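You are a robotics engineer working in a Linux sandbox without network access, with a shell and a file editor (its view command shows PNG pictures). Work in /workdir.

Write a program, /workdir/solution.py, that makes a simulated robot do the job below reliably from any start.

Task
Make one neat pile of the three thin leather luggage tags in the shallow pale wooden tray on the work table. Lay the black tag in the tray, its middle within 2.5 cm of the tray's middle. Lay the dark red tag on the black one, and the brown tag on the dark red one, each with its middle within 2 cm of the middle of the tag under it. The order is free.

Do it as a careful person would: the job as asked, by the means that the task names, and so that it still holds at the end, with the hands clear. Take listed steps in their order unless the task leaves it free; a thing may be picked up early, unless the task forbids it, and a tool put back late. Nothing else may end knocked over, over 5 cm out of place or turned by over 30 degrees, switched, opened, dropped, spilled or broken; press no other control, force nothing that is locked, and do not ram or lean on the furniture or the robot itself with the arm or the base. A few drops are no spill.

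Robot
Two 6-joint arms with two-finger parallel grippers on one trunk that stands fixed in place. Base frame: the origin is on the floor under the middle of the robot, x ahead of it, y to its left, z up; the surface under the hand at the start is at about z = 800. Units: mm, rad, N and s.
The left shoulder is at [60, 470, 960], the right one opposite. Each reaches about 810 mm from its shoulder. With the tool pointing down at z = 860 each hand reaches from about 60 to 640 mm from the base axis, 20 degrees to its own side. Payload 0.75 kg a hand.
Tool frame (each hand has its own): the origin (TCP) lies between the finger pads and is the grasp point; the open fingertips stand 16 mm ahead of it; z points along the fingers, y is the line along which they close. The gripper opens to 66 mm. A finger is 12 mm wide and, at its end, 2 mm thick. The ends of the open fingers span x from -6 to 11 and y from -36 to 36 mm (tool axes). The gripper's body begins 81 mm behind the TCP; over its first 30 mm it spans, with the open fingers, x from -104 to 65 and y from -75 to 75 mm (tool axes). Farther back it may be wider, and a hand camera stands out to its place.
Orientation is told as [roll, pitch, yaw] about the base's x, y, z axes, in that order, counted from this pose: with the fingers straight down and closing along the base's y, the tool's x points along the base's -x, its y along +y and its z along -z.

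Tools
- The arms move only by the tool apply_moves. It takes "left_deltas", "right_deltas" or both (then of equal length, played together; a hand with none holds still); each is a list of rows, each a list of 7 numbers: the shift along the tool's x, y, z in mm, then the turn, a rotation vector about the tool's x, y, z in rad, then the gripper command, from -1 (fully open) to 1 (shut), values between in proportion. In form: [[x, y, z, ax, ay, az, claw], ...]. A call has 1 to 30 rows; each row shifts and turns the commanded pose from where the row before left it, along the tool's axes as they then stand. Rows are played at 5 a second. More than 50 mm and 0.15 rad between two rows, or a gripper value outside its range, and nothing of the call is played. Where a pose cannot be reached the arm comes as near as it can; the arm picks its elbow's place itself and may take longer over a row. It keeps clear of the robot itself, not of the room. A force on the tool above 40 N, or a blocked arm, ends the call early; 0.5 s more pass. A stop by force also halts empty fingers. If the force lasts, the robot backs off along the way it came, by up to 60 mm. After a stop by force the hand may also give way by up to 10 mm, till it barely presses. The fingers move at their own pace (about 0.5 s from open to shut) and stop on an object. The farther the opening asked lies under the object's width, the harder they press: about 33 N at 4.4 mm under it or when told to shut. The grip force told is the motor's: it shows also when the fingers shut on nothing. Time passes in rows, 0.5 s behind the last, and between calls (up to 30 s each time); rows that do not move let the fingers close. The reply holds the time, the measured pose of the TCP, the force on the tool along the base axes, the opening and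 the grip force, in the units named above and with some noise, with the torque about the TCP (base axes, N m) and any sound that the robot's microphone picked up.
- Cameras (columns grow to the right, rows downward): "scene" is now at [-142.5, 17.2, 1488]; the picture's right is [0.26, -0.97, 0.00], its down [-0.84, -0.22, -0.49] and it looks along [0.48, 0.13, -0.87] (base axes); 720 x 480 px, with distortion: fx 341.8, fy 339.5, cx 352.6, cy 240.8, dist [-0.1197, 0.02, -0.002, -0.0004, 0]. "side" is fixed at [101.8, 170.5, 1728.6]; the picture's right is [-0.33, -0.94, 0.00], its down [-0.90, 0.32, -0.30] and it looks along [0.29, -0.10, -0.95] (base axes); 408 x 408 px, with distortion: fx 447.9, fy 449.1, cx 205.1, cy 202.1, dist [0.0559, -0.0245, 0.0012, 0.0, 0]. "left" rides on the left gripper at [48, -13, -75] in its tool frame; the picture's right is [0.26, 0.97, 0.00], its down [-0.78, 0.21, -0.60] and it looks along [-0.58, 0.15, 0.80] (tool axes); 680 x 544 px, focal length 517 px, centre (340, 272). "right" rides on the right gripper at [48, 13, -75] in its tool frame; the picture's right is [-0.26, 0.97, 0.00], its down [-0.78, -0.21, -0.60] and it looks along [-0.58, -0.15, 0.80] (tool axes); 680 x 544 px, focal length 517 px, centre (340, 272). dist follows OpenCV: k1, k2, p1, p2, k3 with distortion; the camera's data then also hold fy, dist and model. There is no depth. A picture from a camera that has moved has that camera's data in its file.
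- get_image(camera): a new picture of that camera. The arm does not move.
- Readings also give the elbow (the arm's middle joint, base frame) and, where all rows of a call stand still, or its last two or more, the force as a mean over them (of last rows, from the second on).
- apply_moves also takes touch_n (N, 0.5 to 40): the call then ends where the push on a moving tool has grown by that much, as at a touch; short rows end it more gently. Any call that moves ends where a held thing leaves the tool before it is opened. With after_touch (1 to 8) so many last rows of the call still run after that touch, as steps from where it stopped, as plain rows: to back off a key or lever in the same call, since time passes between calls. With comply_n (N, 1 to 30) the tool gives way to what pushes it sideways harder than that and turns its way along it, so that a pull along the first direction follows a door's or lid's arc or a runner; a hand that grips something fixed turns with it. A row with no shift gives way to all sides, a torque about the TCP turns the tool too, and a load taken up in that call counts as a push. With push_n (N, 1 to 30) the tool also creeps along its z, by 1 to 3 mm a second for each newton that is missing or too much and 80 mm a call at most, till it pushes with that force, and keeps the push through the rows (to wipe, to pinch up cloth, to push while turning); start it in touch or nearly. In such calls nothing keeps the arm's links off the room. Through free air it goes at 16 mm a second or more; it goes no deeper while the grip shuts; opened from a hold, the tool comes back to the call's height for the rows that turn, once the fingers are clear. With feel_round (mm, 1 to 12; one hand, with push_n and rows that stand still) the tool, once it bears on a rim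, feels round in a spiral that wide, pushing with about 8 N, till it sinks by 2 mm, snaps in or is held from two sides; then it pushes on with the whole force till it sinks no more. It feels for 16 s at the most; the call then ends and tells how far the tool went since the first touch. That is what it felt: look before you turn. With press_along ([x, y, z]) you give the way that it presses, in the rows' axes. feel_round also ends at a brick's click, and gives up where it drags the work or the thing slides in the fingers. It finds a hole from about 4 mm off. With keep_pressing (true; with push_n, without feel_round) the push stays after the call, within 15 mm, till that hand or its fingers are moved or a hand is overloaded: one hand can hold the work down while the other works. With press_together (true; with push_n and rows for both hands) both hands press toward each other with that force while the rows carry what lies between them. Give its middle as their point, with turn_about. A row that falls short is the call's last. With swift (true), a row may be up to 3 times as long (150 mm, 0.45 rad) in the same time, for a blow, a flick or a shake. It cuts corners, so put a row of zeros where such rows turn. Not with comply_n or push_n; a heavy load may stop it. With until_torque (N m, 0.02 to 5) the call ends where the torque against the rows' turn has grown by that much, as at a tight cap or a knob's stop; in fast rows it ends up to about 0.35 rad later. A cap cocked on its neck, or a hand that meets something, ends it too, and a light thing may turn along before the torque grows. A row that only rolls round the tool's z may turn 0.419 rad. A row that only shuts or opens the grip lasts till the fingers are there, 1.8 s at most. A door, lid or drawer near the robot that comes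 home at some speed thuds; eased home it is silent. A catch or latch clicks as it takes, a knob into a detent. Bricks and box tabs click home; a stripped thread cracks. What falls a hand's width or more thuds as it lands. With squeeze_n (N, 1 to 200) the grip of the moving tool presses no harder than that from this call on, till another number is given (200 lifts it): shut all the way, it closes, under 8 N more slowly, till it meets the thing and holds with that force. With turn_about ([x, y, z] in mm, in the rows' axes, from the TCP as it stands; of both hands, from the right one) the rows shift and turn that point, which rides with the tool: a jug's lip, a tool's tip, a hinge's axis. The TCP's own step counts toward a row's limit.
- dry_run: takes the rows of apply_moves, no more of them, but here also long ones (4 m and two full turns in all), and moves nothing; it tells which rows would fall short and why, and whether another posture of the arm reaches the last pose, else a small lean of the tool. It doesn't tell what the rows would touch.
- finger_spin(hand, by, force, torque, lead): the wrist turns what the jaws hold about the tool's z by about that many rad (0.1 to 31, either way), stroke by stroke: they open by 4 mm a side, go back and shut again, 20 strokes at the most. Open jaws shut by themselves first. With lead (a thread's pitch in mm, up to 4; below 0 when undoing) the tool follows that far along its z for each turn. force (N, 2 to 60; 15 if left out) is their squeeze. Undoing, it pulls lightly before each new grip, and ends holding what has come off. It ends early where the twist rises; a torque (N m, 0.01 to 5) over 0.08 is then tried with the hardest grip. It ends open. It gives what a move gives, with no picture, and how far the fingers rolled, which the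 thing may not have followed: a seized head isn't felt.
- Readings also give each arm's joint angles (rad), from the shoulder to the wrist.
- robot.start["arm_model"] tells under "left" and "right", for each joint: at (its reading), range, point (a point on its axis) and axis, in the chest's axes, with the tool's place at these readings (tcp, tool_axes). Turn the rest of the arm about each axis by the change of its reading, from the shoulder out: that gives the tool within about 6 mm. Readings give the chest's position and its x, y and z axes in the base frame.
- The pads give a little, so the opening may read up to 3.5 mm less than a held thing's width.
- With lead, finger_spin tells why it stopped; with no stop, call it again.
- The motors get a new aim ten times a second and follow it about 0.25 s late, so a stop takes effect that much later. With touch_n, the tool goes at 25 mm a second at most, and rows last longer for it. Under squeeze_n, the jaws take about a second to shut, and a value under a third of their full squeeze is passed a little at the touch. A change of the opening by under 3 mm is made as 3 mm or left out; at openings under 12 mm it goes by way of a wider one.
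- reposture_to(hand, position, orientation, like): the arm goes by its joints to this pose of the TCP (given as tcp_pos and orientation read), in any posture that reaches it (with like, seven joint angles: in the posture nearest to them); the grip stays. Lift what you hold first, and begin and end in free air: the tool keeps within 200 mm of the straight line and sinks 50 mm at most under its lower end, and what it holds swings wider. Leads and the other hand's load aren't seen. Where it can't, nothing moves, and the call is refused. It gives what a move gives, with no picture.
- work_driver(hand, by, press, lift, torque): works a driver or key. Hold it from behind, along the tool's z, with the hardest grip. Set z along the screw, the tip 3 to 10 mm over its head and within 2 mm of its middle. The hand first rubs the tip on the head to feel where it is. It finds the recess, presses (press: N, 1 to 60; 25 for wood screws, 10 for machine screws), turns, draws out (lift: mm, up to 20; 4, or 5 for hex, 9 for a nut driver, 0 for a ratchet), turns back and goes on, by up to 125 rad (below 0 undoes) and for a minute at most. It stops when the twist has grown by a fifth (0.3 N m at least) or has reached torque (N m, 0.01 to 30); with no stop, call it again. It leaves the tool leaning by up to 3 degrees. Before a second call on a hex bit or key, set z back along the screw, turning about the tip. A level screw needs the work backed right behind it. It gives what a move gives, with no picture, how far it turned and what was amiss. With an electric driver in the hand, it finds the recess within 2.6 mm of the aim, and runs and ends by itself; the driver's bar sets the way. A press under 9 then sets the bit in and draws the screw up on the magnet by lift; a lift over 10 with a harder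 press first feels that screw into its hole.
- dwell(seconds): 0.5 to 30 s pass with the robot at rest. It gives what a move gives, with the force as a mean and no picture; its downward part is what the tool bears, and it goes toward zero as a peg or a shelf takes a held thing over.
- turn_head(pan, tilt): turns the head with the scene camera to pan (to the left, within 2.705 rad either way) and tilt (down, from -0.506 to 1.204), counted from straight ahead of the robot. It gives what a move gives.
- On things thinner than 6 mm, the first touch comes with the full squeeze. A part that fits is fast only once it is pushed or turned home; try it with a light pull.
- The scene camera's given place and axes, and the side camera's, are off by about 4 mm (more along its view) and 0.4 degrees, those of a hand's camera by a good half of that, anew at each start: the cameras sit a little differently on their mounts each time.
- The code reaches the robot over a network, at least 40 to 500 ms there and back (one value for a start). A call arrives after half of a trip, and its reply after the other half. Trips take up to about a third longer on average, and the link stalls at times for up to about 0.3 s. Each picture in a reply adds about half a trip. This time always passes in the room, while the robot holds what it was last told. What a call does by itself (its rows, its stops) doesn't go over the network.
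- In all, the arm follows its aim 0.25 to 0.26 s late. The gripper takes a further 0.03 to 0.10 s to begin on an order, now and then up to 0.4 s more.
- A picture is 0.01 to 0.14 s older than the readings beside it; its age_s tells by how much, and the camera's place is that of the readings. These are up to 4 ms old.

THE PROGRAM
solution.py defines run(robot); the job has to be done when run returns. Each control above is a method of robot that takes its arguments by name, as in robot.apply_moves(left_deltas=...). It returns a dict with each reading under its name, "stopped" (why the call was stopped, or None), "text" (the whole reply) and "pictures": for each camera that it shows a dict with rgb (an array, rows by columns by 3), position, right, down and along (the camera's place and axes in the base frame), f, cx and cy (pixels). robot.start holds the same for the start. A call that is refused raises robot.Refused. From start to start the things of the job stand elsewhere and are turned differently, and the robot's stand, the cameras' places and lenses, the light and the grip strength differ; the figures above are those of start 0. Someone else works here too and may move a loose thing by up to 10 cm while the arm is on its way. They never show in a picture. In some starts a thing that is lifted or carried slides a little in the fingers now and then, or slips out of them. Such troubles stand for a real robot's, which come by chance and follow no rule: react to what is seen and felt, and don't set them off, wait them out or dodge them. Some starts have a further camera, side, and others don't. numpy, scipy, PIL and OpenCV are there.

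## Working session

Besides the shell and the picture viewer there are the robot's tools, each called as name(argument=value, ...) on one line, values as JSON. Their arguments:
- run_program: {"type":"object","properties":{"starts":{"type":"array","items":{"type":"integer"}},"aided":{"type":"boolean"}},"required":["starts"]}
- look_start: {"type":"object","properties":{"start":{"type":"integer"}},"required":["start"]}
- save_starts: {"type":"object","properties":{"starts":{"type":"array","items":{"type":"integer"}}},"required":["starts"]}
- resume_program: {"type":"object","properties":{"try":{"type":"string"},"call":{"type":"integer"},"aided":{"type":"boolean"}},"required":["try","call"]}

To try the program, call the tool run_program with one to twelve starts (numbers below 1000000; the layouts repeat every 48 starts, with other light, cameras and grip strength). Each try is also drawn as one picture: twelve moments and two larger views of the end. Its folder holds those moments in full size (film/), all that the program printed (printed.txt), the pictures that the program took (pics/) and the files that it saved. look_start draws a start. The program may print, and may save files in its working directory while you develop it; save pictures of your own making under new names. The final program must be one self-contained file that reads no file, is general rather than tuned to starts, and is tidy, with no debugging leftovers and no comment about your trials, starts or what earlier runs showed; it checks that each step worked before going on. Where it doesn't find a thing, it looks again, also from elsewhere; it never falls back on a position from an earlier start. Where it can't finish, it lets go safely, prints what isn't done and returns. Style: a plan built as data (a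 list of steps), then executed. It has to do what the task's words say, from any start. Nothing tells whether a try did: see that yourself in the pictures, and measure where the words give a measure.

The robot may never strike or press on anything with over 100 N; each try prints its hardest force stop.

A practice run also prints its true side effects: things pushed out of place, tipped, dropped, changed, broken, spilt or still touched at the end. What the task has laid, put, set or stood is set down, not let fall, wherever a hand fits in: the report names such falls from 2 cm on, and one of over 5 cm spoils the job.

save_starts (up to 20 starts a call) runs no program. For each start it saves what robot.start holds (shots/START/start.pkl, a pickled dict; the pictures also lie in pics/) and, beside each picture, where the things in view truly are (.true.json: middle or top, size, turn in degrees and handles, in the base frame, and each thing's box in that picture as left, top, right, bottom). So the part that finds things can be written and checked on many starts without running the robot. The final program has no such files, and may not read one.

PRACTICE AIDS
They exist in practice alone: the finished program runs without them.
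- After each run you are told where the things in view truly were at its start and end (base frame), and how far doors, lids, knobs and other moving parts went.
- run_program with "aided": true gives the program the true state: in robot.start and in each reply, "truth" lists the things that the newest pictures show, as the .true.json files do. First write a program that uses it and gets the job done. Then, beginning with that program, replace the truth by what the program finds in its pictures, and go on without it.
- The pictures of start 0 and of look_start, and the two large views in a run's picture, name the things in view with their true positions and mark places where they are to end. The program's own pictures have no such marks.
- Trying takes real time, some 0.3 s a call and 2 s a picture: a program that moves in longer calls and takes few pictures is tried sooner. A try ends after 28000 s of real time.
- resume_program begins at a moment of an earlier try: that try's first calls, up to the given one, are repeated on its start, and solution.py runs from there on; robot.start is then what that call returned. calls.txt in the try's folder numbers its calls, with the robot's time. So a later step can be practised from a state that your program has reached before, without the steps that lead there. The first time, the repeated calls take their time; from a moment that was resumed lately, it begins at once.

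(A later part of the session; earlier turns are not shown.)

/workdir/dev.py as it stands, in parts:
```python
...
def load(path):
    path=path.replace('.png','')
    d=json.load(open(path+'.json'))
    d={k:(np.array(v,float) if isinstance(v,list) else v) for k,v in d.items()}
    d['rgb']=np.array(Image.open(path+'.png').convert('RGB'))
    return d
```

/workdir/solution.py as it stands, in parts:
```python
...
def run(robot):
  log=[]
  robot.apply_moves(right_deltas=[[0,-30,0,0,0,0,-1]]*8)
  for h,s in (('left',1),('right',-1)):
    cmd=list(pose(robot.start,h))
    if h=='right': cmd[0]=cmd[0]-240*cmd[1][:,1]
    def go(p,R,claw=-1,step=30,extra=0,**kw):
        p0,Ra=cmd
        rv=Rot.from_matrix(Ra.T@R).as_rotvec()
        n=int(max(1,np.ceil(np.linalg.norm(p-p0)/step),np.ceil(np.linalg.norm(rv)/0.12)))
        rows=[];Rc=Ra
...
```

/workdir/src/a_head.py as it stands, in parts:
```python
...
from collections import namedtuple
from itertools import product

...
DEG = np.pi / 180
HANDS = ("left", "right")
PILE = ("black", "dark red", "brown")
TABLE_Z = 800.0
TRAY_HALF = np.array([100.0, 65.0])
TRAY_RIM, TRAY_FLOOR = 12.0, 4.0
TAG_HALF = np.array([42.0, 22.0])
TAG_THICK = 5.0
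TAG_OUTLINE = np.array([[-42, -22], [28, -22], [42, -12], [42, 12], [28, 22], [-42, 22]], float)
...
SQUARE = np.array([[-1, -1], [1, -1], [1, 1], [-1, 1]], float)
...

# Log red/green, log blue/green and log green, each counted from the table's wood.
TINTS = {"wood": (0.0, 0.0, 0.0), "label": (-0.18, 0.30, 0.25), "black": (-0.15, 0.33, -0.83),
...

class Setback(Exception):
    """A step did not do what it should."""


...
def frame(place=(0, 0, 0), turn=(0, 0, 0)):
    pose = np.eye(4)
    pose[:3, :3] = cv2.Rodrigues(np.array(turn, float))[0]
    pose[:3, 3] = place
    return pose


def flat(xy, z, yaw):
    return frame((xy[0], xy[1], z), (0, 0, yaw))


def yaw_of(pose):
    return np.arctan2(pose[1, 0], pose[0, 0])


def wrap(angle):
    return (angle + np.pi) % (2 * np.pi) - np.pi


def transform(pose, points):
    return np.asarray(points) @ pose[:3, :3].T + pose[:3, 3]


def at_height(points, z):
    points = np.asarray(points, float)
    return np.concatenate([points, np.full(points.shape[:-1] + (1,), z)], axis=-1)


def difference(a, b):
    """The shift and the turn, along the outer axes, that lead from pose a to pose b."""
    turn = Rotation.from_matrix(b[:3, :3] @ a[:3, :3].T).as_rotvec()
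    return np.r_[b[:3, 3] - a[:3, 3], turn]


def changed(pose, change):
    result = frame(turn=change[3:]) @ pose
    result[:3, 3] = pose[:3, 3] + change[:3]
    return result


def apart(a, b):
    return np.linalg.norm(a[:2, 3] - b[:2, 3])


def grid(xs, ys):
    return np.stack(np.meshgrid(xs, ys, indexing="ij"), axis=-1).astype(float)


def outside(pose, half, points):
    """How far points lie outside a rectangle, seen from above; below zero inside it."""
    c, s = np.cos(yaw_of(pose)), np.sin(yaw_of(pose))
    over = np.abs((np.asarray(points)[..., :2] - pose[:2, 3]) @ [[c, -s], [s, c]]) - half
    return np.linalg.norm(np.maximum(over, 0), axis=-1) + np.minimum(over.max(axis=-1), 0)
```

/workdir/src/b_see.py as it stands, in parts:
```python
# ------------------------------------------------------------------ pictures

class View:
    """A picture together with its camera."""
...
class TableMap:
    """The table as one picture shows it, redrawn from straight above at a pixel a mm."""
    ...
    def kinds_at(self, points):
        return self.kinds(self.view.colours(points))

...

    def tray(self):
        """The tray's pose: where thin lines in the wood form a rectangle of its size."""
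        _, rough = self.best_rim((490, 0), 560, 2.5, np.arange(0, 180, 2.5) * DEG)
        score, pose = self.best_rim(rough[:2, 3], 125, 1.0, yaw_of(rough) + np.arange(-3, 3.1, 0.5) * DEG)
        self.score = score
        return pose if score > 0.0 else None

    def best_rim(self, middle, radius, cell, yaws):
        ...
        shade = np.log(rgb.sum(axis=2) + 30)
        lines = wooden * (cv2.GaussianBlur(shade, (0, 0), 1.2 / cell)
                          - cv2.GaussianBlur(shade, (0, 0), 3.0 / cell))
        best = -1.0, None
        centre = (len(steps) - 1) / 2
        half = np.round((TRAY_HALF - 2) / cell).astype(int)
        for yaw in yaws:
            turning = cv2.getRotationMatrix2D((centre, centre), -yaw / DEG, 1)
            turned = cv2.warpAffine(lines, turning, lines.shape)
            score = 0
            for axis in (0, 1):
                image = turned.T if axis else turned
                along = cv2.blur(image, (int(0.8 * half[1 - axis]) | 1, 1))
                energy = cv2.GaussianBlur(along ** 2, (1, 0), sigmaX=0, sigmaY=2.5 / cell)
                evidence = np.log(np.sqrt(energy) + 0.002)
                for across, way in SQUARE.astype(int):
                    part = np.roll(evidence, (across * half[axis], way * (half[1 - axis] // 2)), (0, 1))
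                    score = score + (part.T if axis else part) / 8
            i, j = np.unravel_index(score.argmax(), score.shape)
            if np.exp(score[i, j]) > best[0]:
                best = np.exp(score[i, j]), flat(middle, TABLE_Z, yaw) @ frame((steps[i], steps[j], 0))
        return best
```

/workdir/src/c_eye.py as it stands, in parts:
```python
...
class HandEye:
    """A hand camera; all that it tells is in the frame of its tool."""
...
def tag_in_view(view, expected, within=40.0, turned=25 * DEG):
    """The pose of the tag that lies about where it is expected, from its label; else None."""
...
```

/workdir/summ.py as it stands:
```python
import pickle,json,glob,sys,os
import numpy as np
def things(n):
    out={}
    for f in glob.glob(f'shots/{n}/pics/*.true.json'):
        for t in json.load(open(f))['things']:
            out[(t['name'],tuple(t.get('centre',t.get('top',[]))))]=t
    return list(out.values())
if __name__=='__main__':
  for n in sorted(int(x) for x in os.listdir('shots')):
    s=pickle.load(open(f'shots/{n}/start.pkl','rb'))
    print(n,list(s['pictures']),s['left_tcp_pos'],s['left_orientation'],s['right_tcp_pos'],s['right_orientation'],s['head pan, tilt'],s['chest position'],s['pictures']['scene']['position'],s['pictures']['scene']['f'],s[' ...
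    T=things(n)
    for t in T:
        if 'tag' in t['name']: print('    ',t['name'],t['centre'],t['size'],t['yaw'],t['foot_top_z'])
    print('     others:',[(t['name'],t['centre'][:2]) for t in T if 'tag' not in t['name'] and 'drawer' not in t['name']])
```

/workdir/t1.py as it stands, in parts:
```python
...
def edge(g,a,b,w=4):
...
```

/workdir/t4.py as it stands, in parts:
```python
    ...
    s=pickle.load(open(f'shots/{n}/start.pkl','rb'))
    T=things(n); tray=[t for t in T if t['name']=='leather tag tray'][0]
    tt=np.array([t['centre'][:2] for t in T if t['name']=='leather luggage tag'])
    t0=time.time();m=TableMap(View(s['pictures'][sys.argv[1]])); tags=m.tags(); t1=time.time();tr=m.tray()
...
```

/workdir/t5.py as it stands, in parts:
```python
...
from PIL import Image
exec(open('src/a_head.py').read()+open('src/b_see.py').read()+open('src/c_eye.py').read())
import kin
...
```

```bash
cd /workdir; python3 - <<'E'
s=open('src/a_head.py').read()
s=s.replace('''# Log red/green''','''# A hand's frame has the tool's axes; its origin lies between the fingertips' camera-side
# corners, which are the lowest points of a hand that leans.
TCP_TO_HAND = np.array([8.0, 0.0, 16.0])
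POINTING_DOWN = np.diag([-1.0, 1.0, -1.0, 1.0])
FINGER_OUTLINE = np.array([[2.8, 37.1, -10], [0, 33.2, 0], [-10, 33.1, 0], [-11.8, 33.2, -10]])
WIDE_OPEN, PICK_OPENING, RELEASE_OPENING = 66.0, 55.0, 57.0
SQUEEZE = 20.0
LEANS = np.array([20, 26, 32, 37, 42, 46]) * DEG
CARRY_HEIGHT = 32.0

# Log red/green''').replace('''

class Setback''','''
# A grip holds a tag by its long edges: the hand faces along the tag (end 0) or against it
# (end pi), leans forward to reach farther, and takes hold that far short of the middle.
Grip = namedtuple("Grip", "hand end lean short")
Step = namedtuple("Step", "action colour grip goal", defaults=(None, None))


class Setback''')
s+='''def lifted(pose, height):
    return frame((0, 0, height)) @ pose


def at_level(pose, z):
    return lifted(pose, z - pose[2, 3])


def backed(hand, distance):
    """A hand's pose drawn back level, against the way it faces."""
    ahead = np.cross(hand[:3, 1], (0, 0, 1))
    return frame(-distance * ahead / np.linalg.norm(ahead)) @ hand


def holding(tag, grip):
    """The pose of the hand that has this grip on the tag."""
    return (tag @ frame(turn=(0, 0, grip.end)) @ frame((-grip.short, 0, 0), (0, -grip.lean, 0))
            @ POINTING_DOWN)


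def between(start, goal, stride, turn):
    """Poses along the straight way from start to goal, the goal included."""
    change = difference(start, goal)
    count = int(max(np.linalg.norm(change[:3]) / stride, np.linalg.norm(change[3:]) / turn)) + 1
    return [changed(start, change * (k + 1) / count) for k in range(count)]


def border(tag):
    corners = at_height(TAG_OUTLINE, 0)
    return transform(tag, np.linspace(corners, np.roll(corners, 1, axis=0), 6).reshape(-1, 3))


'''
open('src/a_head.py','w').write(s)
s=open('src/b_see.py').read()
s=s.replace('''        self.score = score
        return pose if score > 0.0 else None''','''        self.score = score
        return pose if score > 0.014 else None''')
s=s.replace('''            turned = cv2.warpAffine(lines, turning, lines.shape)
''','''            turned = cv2.warpAffine(np.dstack([lines, wooden]), turning, lines.shape)
''').replace('''                image = turned.T if axis else turned
                along = cv2.blur(image, (int(0.8 * half[1 - axis]) | 1, 1))
''','''                image = turned.transpose(1, 0, 2) if axis else turned
                along, shown = cv2.split(cv2.blur(image, (int(0.8 * half[1 - axis]) | 1, 1)))
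''').replace("np.log(np.sqrt(energy) + 0.002)","np.log(np.sqrt(energy) + 0.002 + 0.004 * (1 - shown))")
s=s.replace('''    def tray(self):''','''    def raised(self, tag, height):
        """Where a tag that was taken to lie on the table is, if it lies that much higher."""
        sight = self.view.place - tag[:3, 3]
        return frame(sight * height / sight[2]) @ tag

    def overhang(self, top, count):
        """How far any leather sticks out from under the top of a pile of so many tags."""
        spots = grid(np.arange(-75, 76, 1.5), np.arange(-54, 55, 1.5))
        points = transform(top, at_height(spots, TAG_THICK))
        kinds = self.kinds_at(points)
        beyond = np.min([outside(self.raised(top, depth), TAG_HALF, points)
                         for depth in np.linspace(0, count * TAG_THICK, 6)], axis=0)
        leather = (sum(kinds[colour] for colour in PILE[:count]) > 0.6) | (beyond < 0)
        leather = cv2.morphologyEx(leather.astype(np.uint8), cv2.MORPH_OPEN, np.ones((7, 7)))
        parts = cv2.connectedComponents(leather)[1]
        return beyond[parts == parts[len(parts) // 2, parts.shape[1] // 2]].max()

    def room(self):
        """Places on the table, and how far the bare wood reaches round each."""
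        bare = self.kinds(cv2.blur(self.rgb, (4, 4))[::4, ::4])["wood"] > 0.3
        bare = cv2.medianBlur(bare.astype(np.uint8), 5)
        reach = 4 * cv2.distanceTransform(bare, cv2.DIST_L2, 5)
        return self.POINTS[::20, ::20].reshape(-1, 2), reach[::5, ::5].ravel()

    def tray(self):''')
open('src/b_see.py','w').write(s)
E
cat > src/d_arm.py <<'E'
# ------------------------------------------------------------------ the arms

class Link:
    """The robot, with its newest readings."""

    def __init__(self, robot):
        self.robot, self.reading = robot, dict(robot.start)

    def call(self, control, **arguments):
        try:
            reply = getattr(self.robot, control)(**arguments)
        except self.robot.Refused as refusal:
            raise Setback(f"{control} was refused: {refusal}") from refusal
        self.reading.update(reply)
        return reply

    def pose(self, hand):
        turn = Rotation.from_euler("xyz", self.reading[f"{hand}_orientation"]).as_rotvec()
        return frame(self.reading[f"{hand}_tcp_pos"], turn) @ POINTING_DOWN @ frame(TCP_TO_HAND)


class Arm:
    """One arm: what it reaches, and moves that allow for the lag of its soft joints."""

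    FRICTION_LAG = np.array([3, 14, 5, 4, 4, 2]) * 1e-3
    WRIST_TO_TOOL = frame(turn=(0, -np.pi / 2, 0)) @ POINTING_DOWN

    def __init__(self, link, hand):
        self.link, self.hand = link, hand
        self.eye = HandEye(link, hand)
        model = link.reading["arm_model"][hand]
        chain = np.array([model["point"][1], model["point"][3], model["point"][5], model["tcp"]])
        self.shoulder = chain[0] + link.reading["chest position"]
        self.upper, self.fore, tool = np.linalg.norm(np.diff(chain, axis=0), axis=1)
        self.wrist_to_hand = TCP_TO_HAND + (0, 0, tool)
        self.side = np.sign(self.shoulder[1])
        self.home = holding(flat((340, 400 * self.side), TABLE_Z + 170, -0.6 * self.side),
                            Grip(hand, 0, 10 * DEG, 0))
        self.command = self.pose()
        self.directions = np.zeros(6)
        self.opening = WIDE_OPEN

    def pose(self):
        return self.link.pose(self.hand)

    def gap(self):
        return self.link.reading[f"{self.hand}_finger_gap"]

    def stretch(self, pose):
        return transform(pose, -self.wrist_to_hand) - self.shoulder

    def joints(self, pose):
        """Waist, shoulder, elbow and the three wrist angles for a pose of the hand."""
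        wrist = self.stretch(pose)
        span = np.linalg.norm(wrist)
        near, far = (np.arccos(min(1.0, (a * a + span * span - b * b) / (2 * a * span)))
                     for a, b in ((self.upper, self.fore), (self.fore, self.upper)))
        waist, slope = np.arctan2(wrist[1], wrist[0]), np.arccos(wrist[2] / span)
        forearm = frame(turn=(0, 0, waist)) @ frame(turn=(0, slope + far - np.pi / 2, 0))
        w = forearm[:3, :3].T @ pose[:3, :3] @ self.WRIST_TO_TOOL[:3, :3].T
        return np.array([waist, slope - near, near + far, np.arctan2(w[1, 0], -w[2, 0]),
                         np.arccos(np.clip(w[0, 0], -1, 1)), np.arctan2(w[0, 1], w[0, 2])])

    def placed(self, joints):
        waist, shoulder, elbow, twist, bend, roll = joints
        return (frame(self.shoulder, (0, 0, waist)) @ frame(turn=(0, shoulder - np.pi / 2, 0))
                @ frame((self.upper, 0, 0), (0, elbow, 0)) @ frame((self.fore, 0, 0), (twist, 0, 0))
                @ frame(turn=(0, bend, 0)) @ frame(turn=(roll, 0, 0))
                @ self.WRIST_TO_TOOL @ frame(self.wrist_to_hand))

    def reaches(self, way, slack=0.0):
        """Whether a way stays clear of full stretch, joint limits and a straight wrist."""
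        longest = 0.94 * (self.upper + self.fore) + slack
        if not all(130 - slack < np.linalg.norm(self.stretch(pose)) < longest for pose in way):
            return False
        poses = way[:1] + [p for a, b in zip(way, way[1:]) for p in between(a, b, 40, 0.25)]
        joints = np.array([self.joints(pose) for pose in poses])
        give = slack / 100
        return bool((np.abs(joints[:, [0, 3, 4, 5]]) < np.array([1.8, 2.2, 1.9, 2.7]) + give).all()
                    and (joints[:, 4] > 0.3 - give).all()
                    and (np.abs(np.diff(joints, axis=0)) < 1.0).all())

    def play(self, poses, rest=1, **options):
        """Command the hand through these poses, and let it rest for some rows."""
        claw = 1 - 2 * self.opening / WIDE_OPEN
        way = [self.command]
        for pose in poses:
            way += between(way[-1], pose, 45, 0.14)
        way += [way[-1]] * rest
        tcps = [pose @ frame(-TCP_TO_HAND) for pose in way]
        rows = [difference(np.eye(4), np.linalg.inv(a) @ b).tolist() + [claw]
                for a, b in zip(tcps, tcps[1:])]
        for first in range(0, len(rows), 30):
            part = rows[first:first + 30]
            reply = self.link.call("apply_moves", **{f"{self.hand}_deltas": part}, **options)
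            if reply["stopped"]:
                self.command, self.directions = self.pose(), np.zeros(6)
                raise Setback(reply["stopped"])
            self.command = way[first + len(part)]

    def go(self, *goals, stride=30.0):
        """Move through the goals, leading each joint by its friction and keeping the rest of the lag."""
        way = [self.pose()]
        for goal in goals:
            way += between(way[-1], goal, stride, stride / 300)
        before = self.joints(way[0])
        lag = difference(self.placed(before + self.FRICTION_LAG * self.directions), self.command)
        lag = np.r_[np.clip(lag[:3], -35, 35), np.clip(lag[3:], -0.08, 0.08)]
        commands = []
        for pose in way[1:]:
            joints = self.joints(pose)
            turning = np.abs(joints - before) > 0.002
            self.directions = np.where(turning, np.sign(joints - before), self.directions)
            before = np.where(turning, joints, before)
            commands.append(changed(self.placed(joints + self.FRICTION_LAG * self.directions), lag))
        self.play(commands)

    def settle(self, goal, within, stride=12.0, tries=4):
        """Move to the goal and correct until the readings agree with it."""
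        for _ in range(tries):
            self.go(goal, stride=stride)
            off = difference(self.pose(), goal)
            if np.linalg.norm(off[:3]) < within and np.linalg.norm(off[3:]) < within * 0.4 * DEG:
                return

    def open_to(self, opening):
        self.opening = opening
        self.play([], squeeze_n=SQUEEZE)

    def touch_down(self, goal, deepest):
        """Sink over the goal in short steps until the hand no longer follows them."""
        step = np.linalg.norm(goal[:2, 3] - self.shoulder[:2]) / 300
        heights = [self.pose()[2, 3]]
        while heights[-1] > goal[2, 3] - deepest:
            self.go(at_level(goal, heights[-1] - step))
            heights.append(self.pose()[2, 3])
            if len(heights) > 4 and heights[-4] - heights[-1] < 0.9 * step:
                self.play([lifted(self.command, 3 * step)], rest=0)
                return
        raise Setback("nothing bore the tag where it was to be laid")

    def park(self):
        if np.linalg.norm(difference(self.pose(), self.home)[:3]) > 30:
            clear = at_level(backed(self.pose(), 20), max(self.pose()[2, 3], TABLE_Z + 110))
            self.go(clear, self.home)


E
cat > src/e_plan.py <<'E'
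# ------------------------------------------------------------------ planning

def viewpoint(hand, grip, height):
    """A pose above and behind a grip, from which the hand camera sees the whole label."""
    return lifted(backed(hand, height * np.tan(grip.lean + 20 * DEG)), height)


def waiting_pose(hand):
    """Where a hand waits before it lays a tag, leaving the goal in the head camera's view."""
    return at_level(backed(hand, 130), TABLE_Z + CARRY_HEIGHT)


class Planner:
    """Makes the list of steps that leads from a surveyed table to the finished pile."""

    RELAY_COST = 3.0

    def __init__(self, arms, table, tray, tags, pile, failed_grips):
        self.arms, self.table, self.tray, self.tags = arms, table, tray, tags
        self.pile, self.failed_grips = pile, failed_grips

    def steps(self, obstacles, piling_hand):
        if obstacles:
            grip, spot = self.relay(obstacles[0])
            return [Step("pick", obstacles[0], grip), Step("lay aside", obstacles[0], grip, spot)]
        wanted = list(takewhile(self.tags.__contains__, PILE[len(self.pile):]))
        if not wanted:
            raise Setback(f"the {PILE[len(self.pile)]} tag is not to be seen")
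        hand, goal = self.pile_pose(wanted, piling_hand)
        steps = []
        for colour in wanted:
            _, grip = self.best_grip(colour, self.tags[colour], hand, goal)
            if grip is None:
                first, spot = self.relay(colour, hand, goal)
                steps += [Step("pick", colour, first), Step("lay aside", colour, first, spot)]
                _, grip = self.best_grip(colour, spot, hand, goal)
            steps += [Step("pick", colour, grip), Step("lay on pile", colour, grip, goal),
                      Step("check pile", colour)]
        return steps

    def finger_room(self, colour, tag, grip):
        """How far the open fingers stay from the tray's rim and from other tags."""
        spots = grid((-7, 0, 9), np.array([-1, 1]) * (PICK_OPENING / 2 + 1)) - (grip.short, 0)
        points = transform(tag @ frame(turn=(0, 0, grip.end)), at_height(spots, 0))
        room = np.abs(outside(self.tray, TRAY_HALF - 2, points)) - 2
        return min([room.min()] + [outside(other, TAG_HALF, points).min()
                                   for name, other in self.tags.items() if name != colour])

    def grips(self, colour, tag, hand):
        """All grips of one hand on a tag with their costs, the best first."""
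        rated = []
        for end, short in product((0, np.pi), (9, 0, 18)):
            room = self.finger_room(colour, tag, Grip(hand, end, 0, short))
            for rank, lean in enumerate(LEANS):
                grip = Grip(hand, end, lean, short)
                rated.append((0.1 * rank ** 2 + 0.25 * abs(short - 9) + 0.6 * np.clip(5 - room, 0, 6)
                              + 1.5 * self.failed_grips.count((colour, grip)), grip))
        return sorted(rated)

    def can_pick(self, tag, grip):
        arm, hand = self.arms[grip.hand], holding(tag, grip)
        return arm.reaches([arm.home, viewpoint(hand, grip, 75), hand, lifted(hand, CARRY_HEIGHT)])

    def can_carry(self, tag, grip, goal, to_pile):
        start, end = holding(tag, grip), holding(goal, grip)
        way = [lifted(start, CARRY_HEIGHT), lifted(end, CARRY_HEIGHT), end]
        if to_pile:
            way.insert(1, waiting_pose(end))
        return self.arms[grip.hand].reaches(way)

    def best_grip(self, colour, tag, hand, goal):
        """The cost of taking a tag straight to the pile, and the grip; None if there is none."""
        for cost, grip in self.grips(colour, tag, hand):
            if self.can_carry(tag, grip, goal, True) and self.can_pick(tag, grip):
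                return cost, grip
        return np.inf, None

    def pile_pose(self, wanted, piling_hand):
        """The hand that does the piling, and the pose that it gives the tags."""
        options = []
        for hand, arm in self.arms.items():
            if self.pile:
                top = self.tags[self.pile[-1]]
                goals = [(10.0 * (hand != piling_hand) + 8 * flip, top @ frame(turn=(0, 0, flip * np.pi)))
                         for flip in (0, 1)]
            else:
                goals = [(0.3 * abs(np.sin(turn)), self.tray @ frame((0, 0, TRAY_FLOOR), (0, 0, turn)))
                         for turn in np.arange(0, 360, 10) * DEG]
            for cost, goal in goals:
                leans = [rank for (rank, lean), end in product(enumerate(LEANS), (0, np.pi))
                         if self.can_carry(goal, Grip(hand, end, lean, 9), goal, True)]
                if leans:
                    by_relay = self.RELAY_COST + 0.1 * leans[0] ** 2
                    cost += sum(min(by_relay, self.best_grip(colour, self.tags[colour], hand, goal)[0])
                                for colour in wanted)
                    options.append((cost, hand, goal))
        if not options:
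            raise Setback("the tray's middle is out of reach")
        return min(options, key=lambda option: option[0])[1:]

    def relay(self, colour, hand=None, goal=None):
        """A grip and a free spot on the table from which the given hand can take the tag on."""
        tag = self.tags[colour]
        places, room = self.table.room()
        room = np.minimum(room, outside(self.tray, TRAY_HALF, places))
        toward = (tag if goal is None else goal)[:2, 3]
        cost = (np.linalg.norm(places - tag[:2, 3], axis=1) + 0.5 * np.linalg.norm(places - toward, axis=1)
                + 4 * np.maximum(85 - room, 0))
        grips = sorted(rated for name in HANDS for rated in self.grips(colour, tag, name))
        grips = list(islice((grip for _, grip in grips if self.can_pick(tag, grip)), 6))
        spots = [(cost[k] + 60 * abs(turn) + 80 * rank, k, turn, grip)
                 for k in np.flatnonzero((room > 60) & (places[:, 0] < 600))
                 for turn in np.arange(-150, 181, 30) * DEG for rank, grip in enumerate(grips)]
        for _, k, turn, grip in sorted(spots):
            spot = flat(places[k], TABLE_Z, yaw_of(tag) + turn)
            if self.can_carry(tag, grip, spot, False) and (goal is None or self.serves(colour, spot, hand, goal)):
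                return grip, spot
        raise Setback(f"the {colour} tag is out of reach")

    def serves(self, colour, spot, hand, goal):
        """Whether a tag can go from the spot to the pile, even if it lies a little off the spot."""
        return all(self.best_grip(colour, frame((x, y, 0)) @ spot, hand, goal)[1]
                   for x, y in 15 * SQUARE)


E
cat > src/f_job.py <<'E'
# ------------------------------------------------------------------ the job

class Job:
    """What is known of the table, and the steps that change it."""

    OUTLOOKS = [("scene", (0.0, 0.88)), ("scene", (0.35, 0.95)), ("scene", (-0.35, 0.8)), ("side", None)]

    def __init__(self, robot):
        self.link = Link(robot)
        self.arms = {hand: Arm(self.link, hand) for hand in HANDS}
        self.outlooks = [outlook for outlook in self.OUTLOOKS if outlook[0] in robot.start["pictures"]]
        self.head = None
        self.table, self.tray, self.tags = None, None, {}
        self.pile, self.piling_hand = [], None
        self.failed_grips = []
        self.offsets = {hand: [] for hand in HANDS}
        self.held = self.taken_from = self.laid_at = None
        self.actions = {"pick": self.pick, "lay aside": self.lay_aside,
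                        "lay on pile": self.lay_on_pile, "check pile": self.check_pile}

    # -------------------------------------------------------------- looking at the table

    def map_from(self, outlook):
        camera, head = outlook
        if head and head != self.head:
            self.link.call("turn_head", pan=head[0], tilt=head[1])
            self.head = head
        return TableMap(View(self.link.call("get_image", camera=camera)["pictures"][camera]))

    def survey(self):
        """Find the tray and the tags with the hands out of the way, from elsewhere if need be."""
        for arm in self.arms.values():
            arm.park()
        wanted = set(PILE) - set(self.pile[:-1])
        sights = []
        for outlook in self.outlooks:
            table = self.map_from(outlook)
            tray, tags = table.tray(), table.tags()
            sights.append((len(wanted - set(tags)) + 3 * (tray is None), outlook, table, tray, tags))
            if sights[-1][0] == 0:
                break
        _, outlook, self.table, self.tray, self.tags = min(sights, key=lambda sight: sight[0])
        if outlook != self.outlooks[0]:
            self.outlooks.sort(key=lambda other: other != outlook)
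            self.offsets = {hand: [] for hand in HANDS}
        if self.tray is None:
            raise Setback("the tray is not to be seen")
        while self.pile and not self.obstacles() and not self.pile_is_good():
            self.pile.pop()

    def pile_top(self, table, tags):
        return table.raised(tags[self.pile[-1]], TRAY_FLOOR + TAG_THICK * (len(self.pile) - 1))

    def pile_is_good(self):
        if [colour for colour in self.pile if colour in self.tags] != self.pile[-1:]:
            return False
        top = self.pile_top(self.table, self.tags)
        if len(self.pile) == 1:
            return apart(top, self.tray) < 13
        overhang = self.table.overhang(top, len(self.pile))
        return overhang < 9 and apart(top, self.tray) + max(overhang - 3, 0) < 21

    def obstacles(self):
        """The loose tags that lie on the pile, or where it is to be."""
        return [colour for colour in PILE[max(len(self.pile), 1):][::-1] if colour in self.tags
                and outside(self.tray, 0, border(self.table.raised(self.tags[colour], 8))).min() < 48]

    def plan(self):
        tags = dict(self.tags)
        for colour, tag in self.tags.items():
            if self.pile[-1:] == [colour]:
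                tags[colour] = self.pile_top(self.table, self.tags)
            elif outside(self.tray, TRAY_HALF, tag[:2, 3]) < 0:
                tags[colour] = self.table.raised(tag, TRAY_FLOOR)
        planner = Planner(self.arms, self.table, self.tray, tags, self.pile, self.failed_grips)
        return planner.steps(self.obstacles(), self.piling_hand)

    def note_offset(self, hand, surveyed, felt):
        """Remember how a pose in one arm's readings differs from the same pose in the survey."""
        self.offsets[hand].insert(0, (surveyed, difference(surveyed, felt)))

    def for_arm(self, hand, surveyed):
        """A surveyed pose as this arm's readings will have it, by the nearest and newest offset."""
        if not self.offsets[hand]:
            return surveyed
        _, offset = min(self.offsets[hand], key=lambda noted: max(apart(noted[0], surveyed), 40))
        return changed(surveyed, offset)

    # -------------------------------------------------------------- picking

    def sight_tag(self, arm, expected, within):
        """A tag's pose in the arm's readings, from its hand camera; None if it isn't there."""
        view = arm.eye.view()
        tag = tag_in_view(view, np.linalg.inv(arm.pose()) @ expected, within)
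        return None if tag is None else arm.pose() @ tag

    def calibrate(self, arm):
        """Calibrate the hand camera, turning the hand until bare wood lies behind the fingers."""
        for turn in (0.0, 0.4, -0.4, 0.8):
            if arm.eye.mount:
                return
            arm.opening = WIDE_OPEN
            arm.go(changed(arm.home, np.array([0, -100 * abs(turn), 0, 0, 0, -turn]) * arm.side))
            arm.eye.calibrate()

    def close_in(self, arm, colour, grip):
        """Bring the open fingers down on both sides of the tag, by sight; return its pose."""
        def grasp():
            # The finger toward the table's front stays a little higher, so as not to catch its edge.
            return holding(tag @ frame((0, 0, 0.5), (1.1 * DEG * tag[1, 0], 0, 0)), grip)

        def look(within):
            seen = self.sight_tag(arm, tag, within)
            if seen is None:
                raise Setback(f"the hand camera does not see the {colour} tag where it was")
            return seen

        tag = self.tags[colour]
        arm.opening = PICK_OPENING
        arm.go(viewpoint(grasp(), grip, 90), backed(viewpoint(grasp(), grip, 70), 15))
        tag = look(50)
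        if not arm.reaches([arm.pose(), grasp(), lifted(grasp(), CARRY_HEIGHT)], slack=20):
            raise Setback(f"the {colour} tag is out of reach for this grip")
        arm.go(viewpoint(grasp(), grip, 26), stride=20)
        tag = look(25)
        for _ in range(4):
            arm.settle(viewpoint(grasp(), grip, 9), 1.3)
            tag = look(15)
            off = difference(np.eye(4), np.linalg.inv(grasp()) @ arm.pose())
            if abs(off[1]) < 2.0 and np.hypot(off[3], off[5]) < 1.2 * DEG:
                break
        arm.go(lifted(grasp(), 3.5), stride=5)
        for press in (1.0, 1.5, 2.0, 2.5):
            arm.go(lifted(grasp(), -press), stride=3)
            seen = self.sight_tag(arm, tag, 10)
            tag = tag if seen is None else seen
            if (np.linalg.inv(tag) @ arm.pose())[2, 3] < 1.2:
                break
        return tag

    def pick(self, step):
        arm, grip = self.arms[step.grip.hand], step.grip
        self.failed_grips.append((step.colour, grip))
        self.calibrate(arm)
        tag = self.close_in(arm, step.colour, grip)
        self.held, self.taken_from = np.linalg.inv(arm.pose()) @ tag, tag
        if np.linalg.inv(self.held)[2, 3] > 3.0:
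            raise Setback(f"the fingers did not get down beside the {step.colour} tag")
        arm.open_to(0)
        if abs(arm.gap() - 2 * TAG_HALF[1] + 1) > 4:
            arm.open_to(RELEASE_OPENING)
            raise Setback(f"the fingers did not close on the {step.colour} tag")
        if outside(self.tray, TRAY_HALF, border(self.tags[step.colour])).min() > 0:
            self.note_offset(grip.hand, self.tags[step.colour], tag)
        self.carry(arm, arm.pose())
        self.check_hold(arm)
        self.failed_grips.pop()

    def check_hold(self, arm):
        """See how the tag sits in the fingers now."""
        seen = tag_in_view(arm.eye.view(), self.held, 25)
        if seen is not None:
            self.held = seen

    # -------------------------------------------------------------- laying

    def carry(self, arm, goal):
        """Carry the tag low over the table to above the goal, feeling that it is still held."""
        start, goal = (at_level(pose, self.taken_from[2, 3] * 0 + TABLE_Z + CARRY_HEIGHT) for pose in (arm.pose(), goal))
        for pose in between(start, goal, 90, 0.5):
            arm.settle(pose, 7, stride=14, tries=3)
            if arm.gap() < 2 * TAG_HALF[1] - 8:
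                raise Setback("the tag slipped out of the fingers")

    def hand_for(self, arm, goal, grip):
        """The hand's pose that puts the held tag on the goal, however it sits in the fingers."""
        planned = holding(goal, grip)
        turn = difference(planned, goal @ np.linalg.inv(self.held))[3:]
        turn[:2] = np.clip(turn[:2], -4 * DEG, 4 * DEG)
        hand = changed(planned, np.r_[0, 0, 0, turn])
        hand = frame(goal[:3, 3] - (hand @ self.held)[:3, 3]) @ hand
        if not arm.reaches([hand], slack=20):
            raise Setback("the place for the tag is out of reach for this grip")
        return hand

    def set_down(self, arm, goal, grip):
        """Lay the held tag on a pose given in the arm's readings, let go and draw back."""
        self.carry(arm, self.hand_for(arm, goal, grip))
        self.check_hold(arm)
        hand = self.hand_for(arm, goal, grip)
        arm.settle(lifted(hand, 9), 2.0, stride=6, tries=3)
        arm.touch_down(hand, 18)
        laid = arm.pose() @ self.held
        arm.open_to(RELEASE_OPENING)
        arm.settle(lifted(arm.pose(), 14), 5, stride=5, tries=3)
        arm.go(viewpoint(hand, grip, 28), stride=12)
        self.laid_at = self.sight_tag(arm, laid, 25)

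    def lay_aside(self, step):
        hand = step.grip.hand
        self.set_down(self.arms[hand], self.for_arm(hand, step.goal), step.grip)
        self.survey()
        if step.colour not in self.tags or apart(self.tags[step.colour], step.goal) > 25:
            raise Setback(f"the {step.colour} tag is not where it was laid aside")

    def base_now(self):
        """The tray, or the top of the pile, as surveyed and as it lies now."""
        table = self.map_from(self.outlooks[0])
        if not self.pile:
            return self.tray, table.tray()
        tags = table.tags()
        return (self.pile_top(self.table, self.tags),
                self.pile_top(table, tags) if self.pile[-1] in tags else None)

    def lay_on_pile(self, step):
        arm, grip = self.arms[step.grip.hand], step.grip
        self.carry(arm, waiting_pose(holding(self.for_arm(grip.hand, step.goal), grip)))
        base, now = self.base_now()
        if now is None:
            raise Setback(f"the place for the {step.colour} tag is not to be seen")
        if apart(base, now) > 6 or abs(np.sin(yaw_of(now) - yaw_of(base))) > 0.1:
            base = now
        yaw = yaw_of(step.goal)
        if self.pile:
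            yaw += wrap(2 * (yaw_of(base) - yaw)) / 2
        goal = flat(base[:2, 3], TABLE_Z + TRAY_FLOOR + TAG_THICK * len(self.pile), yaw)
        self.set_down(arm, self.for_arm(grip.hand, goal), grip)
        self.pile.append(step.colour)
        self.piling_hand = grip.hand

    def check_pile(self, step):
        self.survey()
        if step.colour in self.tags and self.laid_at is not None:
            height = TRAY_FLOOR + TAG_THICK * PILE.index(step.colour)
            top = self.table.raised(self.tags[step.colour], height)
            if apart(self.for_arm(self.piling_hand, top), self.laid_at) < 25:
                self.note_offset(self.piling_hand, top, self.laid_at)
        if self.pile[-1:] != [step.colour] or self.obstacles():
            raise Setback(f"the {step.colour} tag does not lie as it should")

    def let_go(self):
        """Set down whatever a hand still holds, and lift the open fingers clear of it."""
        for arm in self.arms.values():
            if arm.opening == 0 and arm.gap() > 2:
                back = self.taken_from @ np.linalg.inv(self.held)
                with suppress(Setback):
                    self.carry(arm, back)
                with suppress(Setback):
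                    if arm.gap() > 2:
                        arm.touch_down(at_level(arm.pose(), TABLE_Z), 15)
            with suppress(Setback):
                if arm.opening == 0:
                    arm.open_to(RELEASE_OPENING)
                if arm.pose()[2, 3] < TABLE_Z + 40:
                    arm.settle(at_level(arm.pose(), TABLE_Z + 50), 10, tries=2)


def run(robot):
    job = Job(robot)
    trouble = None
    for _ in range(MOST_PLANS):
        try:
            job.survey()
            while len(job.pile) < len(PILE):
                for step in job.plan():
                    job.actions[step.action](step)
            print("The three tags are piled in the tray.")
            return
        except Setback as setback:
            trouble = setback
            print(f"Setback: {setback}.")
            job.let_go()
    for arm in job.arms.values():
        with suppress(Setback):
            arm.park()
    print(f"Not done: {trouble}. Not on the pile: {', '.join(PILE[len(job.pile):])}.")
E
sed -i 's/^from itertools import product/from contextlib import suppress\nfrom itertools import islice, product, takewhile/; s/^CARRY_HEIGHT = 32.0/CARRY_HEIGHT = 32.0\nMOST_PLANS = 6/' src/a_head.py
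cat > src/z_dev.py <<'E'


# ---- development logging only
import time as _time
np.set_printoptions(suppress=True, precision=1, linewidth=200)
def _p(T):
    if T is None: return 'None'
    e = Rotation.from_matrix(T[:3, :3]).as_euler('ZYX', degrees=True)
    return f"{T[:3,3]} ypr{e}"
def _d(d): return f"{d[:3]} {d[3:]/DEG}"
def _wrap(cls, name, after=None, before=None):
    f = getattr(cls, name)
    def g(self, *a, **k):
        if before: before(self, *a, **k)
        r = f(self, *a, **k)
        if after: after(self, r, *a, **k)
        return r
    setattr(cls, name, g)
_n = [0]
_log = open('log.txt', 'w')
def _pr(*a): print(f"[{_n[0]}]", *a, file=_log, flush=True)
def _call(self, r, control, **k):
    _n[0] += 1
    if r.get('stopped'): _pr('STOPPED', r['stopped'])
    for l in r['text'].splitlines():
        if any(w in l for w in ('sound', 'short', 'heard', 'microphone')): _pr('TEXT', l)
    if control == 'get_image' and 'truth' in r:
        _pr('    truth', [(t['centre'], t['yaw'], t['tilt']) for t in r['truth'] if 'tag' in t['name']])
_wrap(Link, 'call', _call)
_wrap(Arm, 'go', lambda s, r, *g, **k: _pr('      go', s.hand[0], s.pose()[:3, 3], 'err', _d(difference(g[-1], s.pose())), 'F', s.link.reading[s.hand + '_wrist_force'], 'gap', s.gap(), 't', s.link.reading['t']))
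_wrap(Arm, 'open_to', lambda s, r, o: _pr('   open_to', o, 'gap', s.gap(), s.link.reading[s.hand + '_gripper_force'], s.pose()[:3, 3]))
_wrap(Arm, 'touch_down', lambda s, r, g, d: _pr('   touched', _d(difference(g, s.pose()))))
_wrap(HandEye, 'calibrate', lambda s, r: _pr('   calibrate', s.hand, r, s.mount and s.mount[0]))
_wrap(Job, 'sight_tag', lambda s, r, arm, e, w: _pr('   sight', _p(r), '' if r is None else 'hand in tag ' + _p(np.linalg.inv(r) @ arm.pose() @ POINTING_DOWN)))
def _hb(s, arm): s._h = s.held
_wrap(Job, 'check_hold', lambda s, r, arm: _pr('   hold', 'UNSEEN' if s._h is s.held else '', _p(np.linalg.inv(s.held) @ POINTING_DOWN)), _hb)
_wrap(Job, 'survey', lambda s, r: _pr(' survey tray', _p(s.tray), {c: (t[:2, 3], round(yaw_of(t) / DEG)) for c, t in s.tags.items()}, s.pile))
_wrap(Job, 'base_now', lambda s, r: _pr('   base', _p(r[0]), 'now', _p(r[1])))
_wrap(Job, 'note_offset', lambda s, r, h, a, b: _pr('   offset', h, _d(difference(a, b))))
_wrap(TableMap, 'overhang', lambda s, r, t, c: _pr('   overhang', round(r, 1), _p(t)))
_wrap(TableMap, 'best_rim', lambda s, r, m, rad, *a: rad < 200 and _pr('   rim score', round(float(r[0]), 4)))
def _st(x): return f"{x.action} {x.colour} " + (f"{x.grip.hand} end{x.grip.end:.0f} lean{x.grip.lean/DEG:.0f} short{x.grip.short} " if x.grip else '') + (_p(x.goal) if x.goal is not None else '')
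_wrap(Job, 'plan', lambda s, r: _pr('PLAN', '; '.join(_st(x) for x in r if x.action.startswith('lay'))))
for _a in ('pick', 'lay_aside', 'lay_on_pile', 'check_pile'):
    _wrap(Job, _a, before=lambda s, x: _pr('STEP', _st(x)))
def _si(self, *a):
    Exception.__init__(self, *a); _pr('SETBACK', *a)
Setback.__init__ = _si
E
cat > mk.sh <<'E'
#!/bin/bash
cd /workdir
if [ "$1" = final ]; then cat src/[a-f]_*.py > solution.py; else cat src/[a-z]_*.py > solution.py; fi
E
chmod +x mk.sh; ./mk.sh
cat > t7.py <<'E'
import pickle,time,sys
from summ import things
from solution import *
from solution import _st
class R: pass
for n in range(20):
    r=R(); r.start=pickle.load(open(f'shots/{n}/start.pkl','rb'))
    j=Job(r); j.table=TableMap(View(r.start['pictures']['scene']))
    T=things(n); tr=[t for t in T if t['name']=='leather tag tray'][0]
    j.tray=flat(tr['centre'],800,tr['yaw']*DEG)
    j.tags={c:flat(t['centre'],800,-np.pi/2) for c,t in zip(PILE,[t for t in T if t['name']=='leather luggage tag'])}
    t0=time.time()
    try: print(n,' | '.join(_st(x).replace('lay ','').replace('  ',' ').replace('short9 ','')[:-10] for x in j.plan() if x.action.startswith('lay')),round(time.time()-t0,1))
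    except Setback as e: print(n,e,round(time.time()-t0,1))
E
python3 t7.py
```

```text
0 on pile black left end0 lean20 [516. 116. 804.] ypr[-95 | aside dark red right end3 lean20 [410. -60. 800.] ypr[-90 | on pile dark red left end0 lean26 [516. 116. 804.] ypr[-95 | on pile brown left end0 lean20 [516. 116. 804.] ypr[-95 0.9
1 on pile black left end3 lean20 [547. 67. 804.] ypr[127 | aside dark red right end3 lean20 [390. -20. 800.] ypr[-180 | on pile dark red left end3 lean20 [547. 67. 804.] ypr[127 | on pile brown left end3 lean20 [547. 67. 804.] ypr[127 1.3
2 on pile black left end0 lean46 [608. 20. 804.] ypr[-60 | on pile dark red left end0 lean46 [608. 20. 804.] ypr[-60 | on pile brown left end0 lean46 [608. 20. 804.] ypr[-60 0.2
3 on pile black left end0 lean20 [442. 70. 804.] ypr[-90 | aside dark red right end0 lean20 [ 330. -100. 800.] ypr[-90 | on pile dark red left end0 lean20 [442. 70. 804.] ypr[-90 | on pile brown left end0 lean20 [442. 70. 804.] ypr[-90 1.2
4 on pile black left end0 lean26 [586. 107. 804.] ypr[-63 | aside dark red right end3 lean20 [ 430. -100. 800.] ypr[-90 | on pile dark red left end0 lean42 [586. 107. 804.] ypr[-63 | on pile brown left end0 lean26 [586. 107. 804.] ypr[-63 0.5
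5 on pile black left end0 lean26 [477. -30. 804.] ypr[-72 | aside dark red right end0 lean20 [330. -80. 800.] ypr[-90 | on pile dark red left end0 lean26 [477. -30. 804.] ypr[-72 | on pile brown left end0 lean26 [477. -30. 804.] ypr[-72 1.2
6 on pile black right end3 lean37 [568. -21. 804.] ypr[-113 | on pile dark red right end3 lean37 [568. -21. 804.] ypr[-113 | on pile brown right end3 lean42 [568. -21. 804.] ypr[-113 0.5
7 on pile black left end0 lean20 [474. 108. 804.] ypr[-98 | on pile dark red left end0 lean20 [474. 108. 804.] ypr[-98 | on pile brown left end0 lean20 [474. 108. 804.] ypr[-98 1.0
8 on pile black right end3 lean26 [555. -45. 804.] ypr[-121 | on pile dark red right end3 lean26 [555. -45. 804.] ypr[-121 | aside brown left end0 lean20 [410. 100. 800.] ypr[-90 | on pile brown right end3 lean37 [555. -45. 804.] ypr[-121 0.9
9 on pile black left end0 lean20 [537. 85. 804.] ypr[-81 | on pile dark red left end0 lean20 [537. 85. 804.] ypr[-81 | on pile brown left end0 lean20 [537. 85. 804.] ypr[-81 0.5
10 on pile black right end3 lean26 [477. 40. 804.] ypr[-118 | on pile dark red right end3 lean26 [477. 40. 804.] ypr[-118 | on pile brown right end3 lean26 [477. 40. 804.] ypr[-118 1.4
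11 on pile black right end3 lean46 [604. -11. 804.] ypr[-126 | on pile dark red right end3 lean46 [604. -11. 804.] ypr[-126 | aside brown left end0 lean20 [350. 160. 800.] ypr[-90 | on pile brown right end3 lean46 [604. -11. 804.] ypr[-126 1.0
12 on pile black left end3 lean20 [559. 180. 804.] ypr[107 | aside dark red right end3 lean20 [410.  0. 800.] ypr[-180 | on pile dark red left end3 lean20 [559. 180. 804.] ypr[107 | on pile brown left end3 lean20 [559. 180. 804.] ypr[107 1.1
13 on pile black right end3 lean46 [615. -28. 804.] ypr[-124 | on pile dark red right end3 lean46 [615. -28. 804.] ypr[-124 | aside brown left end0 lean20 [410. -40. 800.] ypr[-90 | on pile brown right end3 lean46 [615. -28. 804.] ypr[-124 1.2
14 on pile black right end3 lean20 [ 538. -117. 804.] ypr[166 | on pile dark red right end3 lean20 [ 538. -117. 804.] ypr[166 | on pile brown right end3 lean37 [ 538. -117. 804.] ypr[166 0.6
15 on pile black right end3 lean37 [616. -63. 804.] ypr[-134 | on pile dark red right end3 lean37 [616. -63. 804.] ypr[-134 | aside brown left end0 lean20 [450. 40. 800.] ypr[-90 | on pile brown right end3 lean37 [616. -63. 804.] ypr[-134 0.4
16 on pile black right end3 lean32 [572. -24. 804.] ypr[-136 | on pile dark red right end3 lean32 [572. -24. 804.] ypr[-136 | aside brown left end0 lean20 [390. 80. 800.] ypr[-90 | on pile brown right end3 lean32 [572. -24. 804.] ypr[-136 0.6
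17 on pile black left end0 lean20 [523. 92. 804.] ypr[ | aside dark red right end0 lean20 [ 430. -100. 800.] ypr[-60 | on pile dark red left end0 lean32 [523. 92. 804.] ypr[ | on pile brown left end0 lean20 [523. 92. 804.] ypr[ 0.7
18 on pile black right end3 lean26 [577. -58. 804.] ypr[-140 | on pile dark red right end3 lean26 [577. -58. 804.] ypr[-140 | on pile brown right end3 lean26 [577. -58. 804.] ypr[-140 0.4
19 on pile black right end3 lean20 [474. -94. 804.] ypr[175 | on pile dark red right end3 lean20 [474. -94. 804.] ypr[175 | on pile brown right end3 lean37 [474. -94. 804.] ypr[175 0.8
```

run_program(starts=[0], aided=true)

```text
start 0: the program ran to its end; ended at 252 s after 205 calls; force stops 0; side effects: none; picture: runs/004_start0/film.png
truly, at the start (base frame, mm): leather luggage tag middle [289.0, 129.0, 802.0], turned 180.0 degrees; leather tag tray middle [516.0, 116.0, 806.0], turned -95.0 degrees; leather luggage tag middle [518.0, -72.0, 802.0], turned 180.0 degrees; leather luggage tag middle [455.0, 328.0, 802.0], turned 180.0 degrees; rechargeable battery middle [650.0, 350.0, 817.0], turned -96.0 degrees; rechargeable battery middle [650.0, 270.0, 817.0], turned -92.0 degrees; work table right drawer middle [472.0, -125.0, 694.0], slid to 0.0 (shut 0.0, open 323.0); rechargeable battery middle [650.0, 443.0, 817.0], turned -88.0 degrees; battery tray middle [680.0, 310.0, 808.0], turned -90.0 degrees; wool ball middle [630.0, -268.0, 839.0], turned -150.0 degrees; work table middle drawer middle [472.0, 450.0, 694.0], slid to 0.0 (shut 0.0, open 323.0); spare battery dish middle [680.0, 443.0, 808.0], turned -90.0 degrees; thimble middle [660.0, 515.0, 815.0], turned -90.0 degrees; rechargeable battery middle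 [710.0, 443.0, 817.0], turned -84.0 degrees; battery tester test button middle [695.0, 88.0, 830.0], slid to -0.0 (shut 0.0, open 3.0); battery tester middle [710.0, 120.0, 822.0], turned -84.0 degrees
truly, at the end (base frame, mm): leather luggage tag middle [511.0, 115.0, 806.0], turned 177.0 degrees; leather tag tray middle [516.0, 116.0, 806.0], turned -95.0 degrees; leather luggage tag middle [506.0, 111.0, 811.0], turned 176.0 degrees; leather luggage tag middle [510.0, 108.0, 816.0], turned 177.0 degrees; work table middle drawer middle [472.0, 450.0, 694.0], slid to 0.0 (shut 0.0, open 323.0); wool ball middle [630.0, -268.0, 839.0], turned -150.0 degrees; rechargeable battery middle [650.0, 443.0, 817.0], turned -88.0 degrees; rechargeable battery middle [650.0, 350.0, 817.0], turned -96.0 degrees; rechargeable battery middle [650.0, 270.0, 817.0], turned -92.0 degrees; thimble middle [660.0, 515.0, 815.0], turned -90.0 degrees; spare battery dish middle [680.0, 443.0, 808.0], turned -90.0 degrees; battery tray middle [680.0, 310.0, 808.0], turned -90.0 degrees; flower brooch middle [660.0, 575.0, 809.0], turned -90.0 degrees; rechargeable battery middle [710.0, 443.0, 817.0], turned -84.0 degrees; jewellery tray middle [660.0, 580.0, 806.0], turned -90.0 degrees; work table right drawer middle [472.0, -125.0, 694.0], slid to 0.0 (shut 0.0, open 323.0)
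truly, parts that move: work table right drawer slides from 0 (shut) to 323 (open) mm: 0 at the start, 0 to 0 on the way, 0 at the end; work table middle drawer slides from 0 (shut) to 323 (open) mm: 0 at the start, 0 to 0 on the way, 0 at the end; battery tester test button slides from 0 (shut) to 3 (open) mm: -0 at the start, -0 to -0 on the way, -0 at the end; camping lantern switch slides from 0 (shut) to 24 (open) mm: 0 at the start, 0 to 0 on the way, 0 at the end; battery tester bay contact spring slides from 0 (shut) to 3 (open) mm: -0 at the start, -0 to -0 on the way, -0 at the end; eyelet press lever turns from 0 (shut) to 55 (open) degrees: -0 at the start, -0 to -0 on the way, -0 at the end
The three tags are piled in the tray.
```

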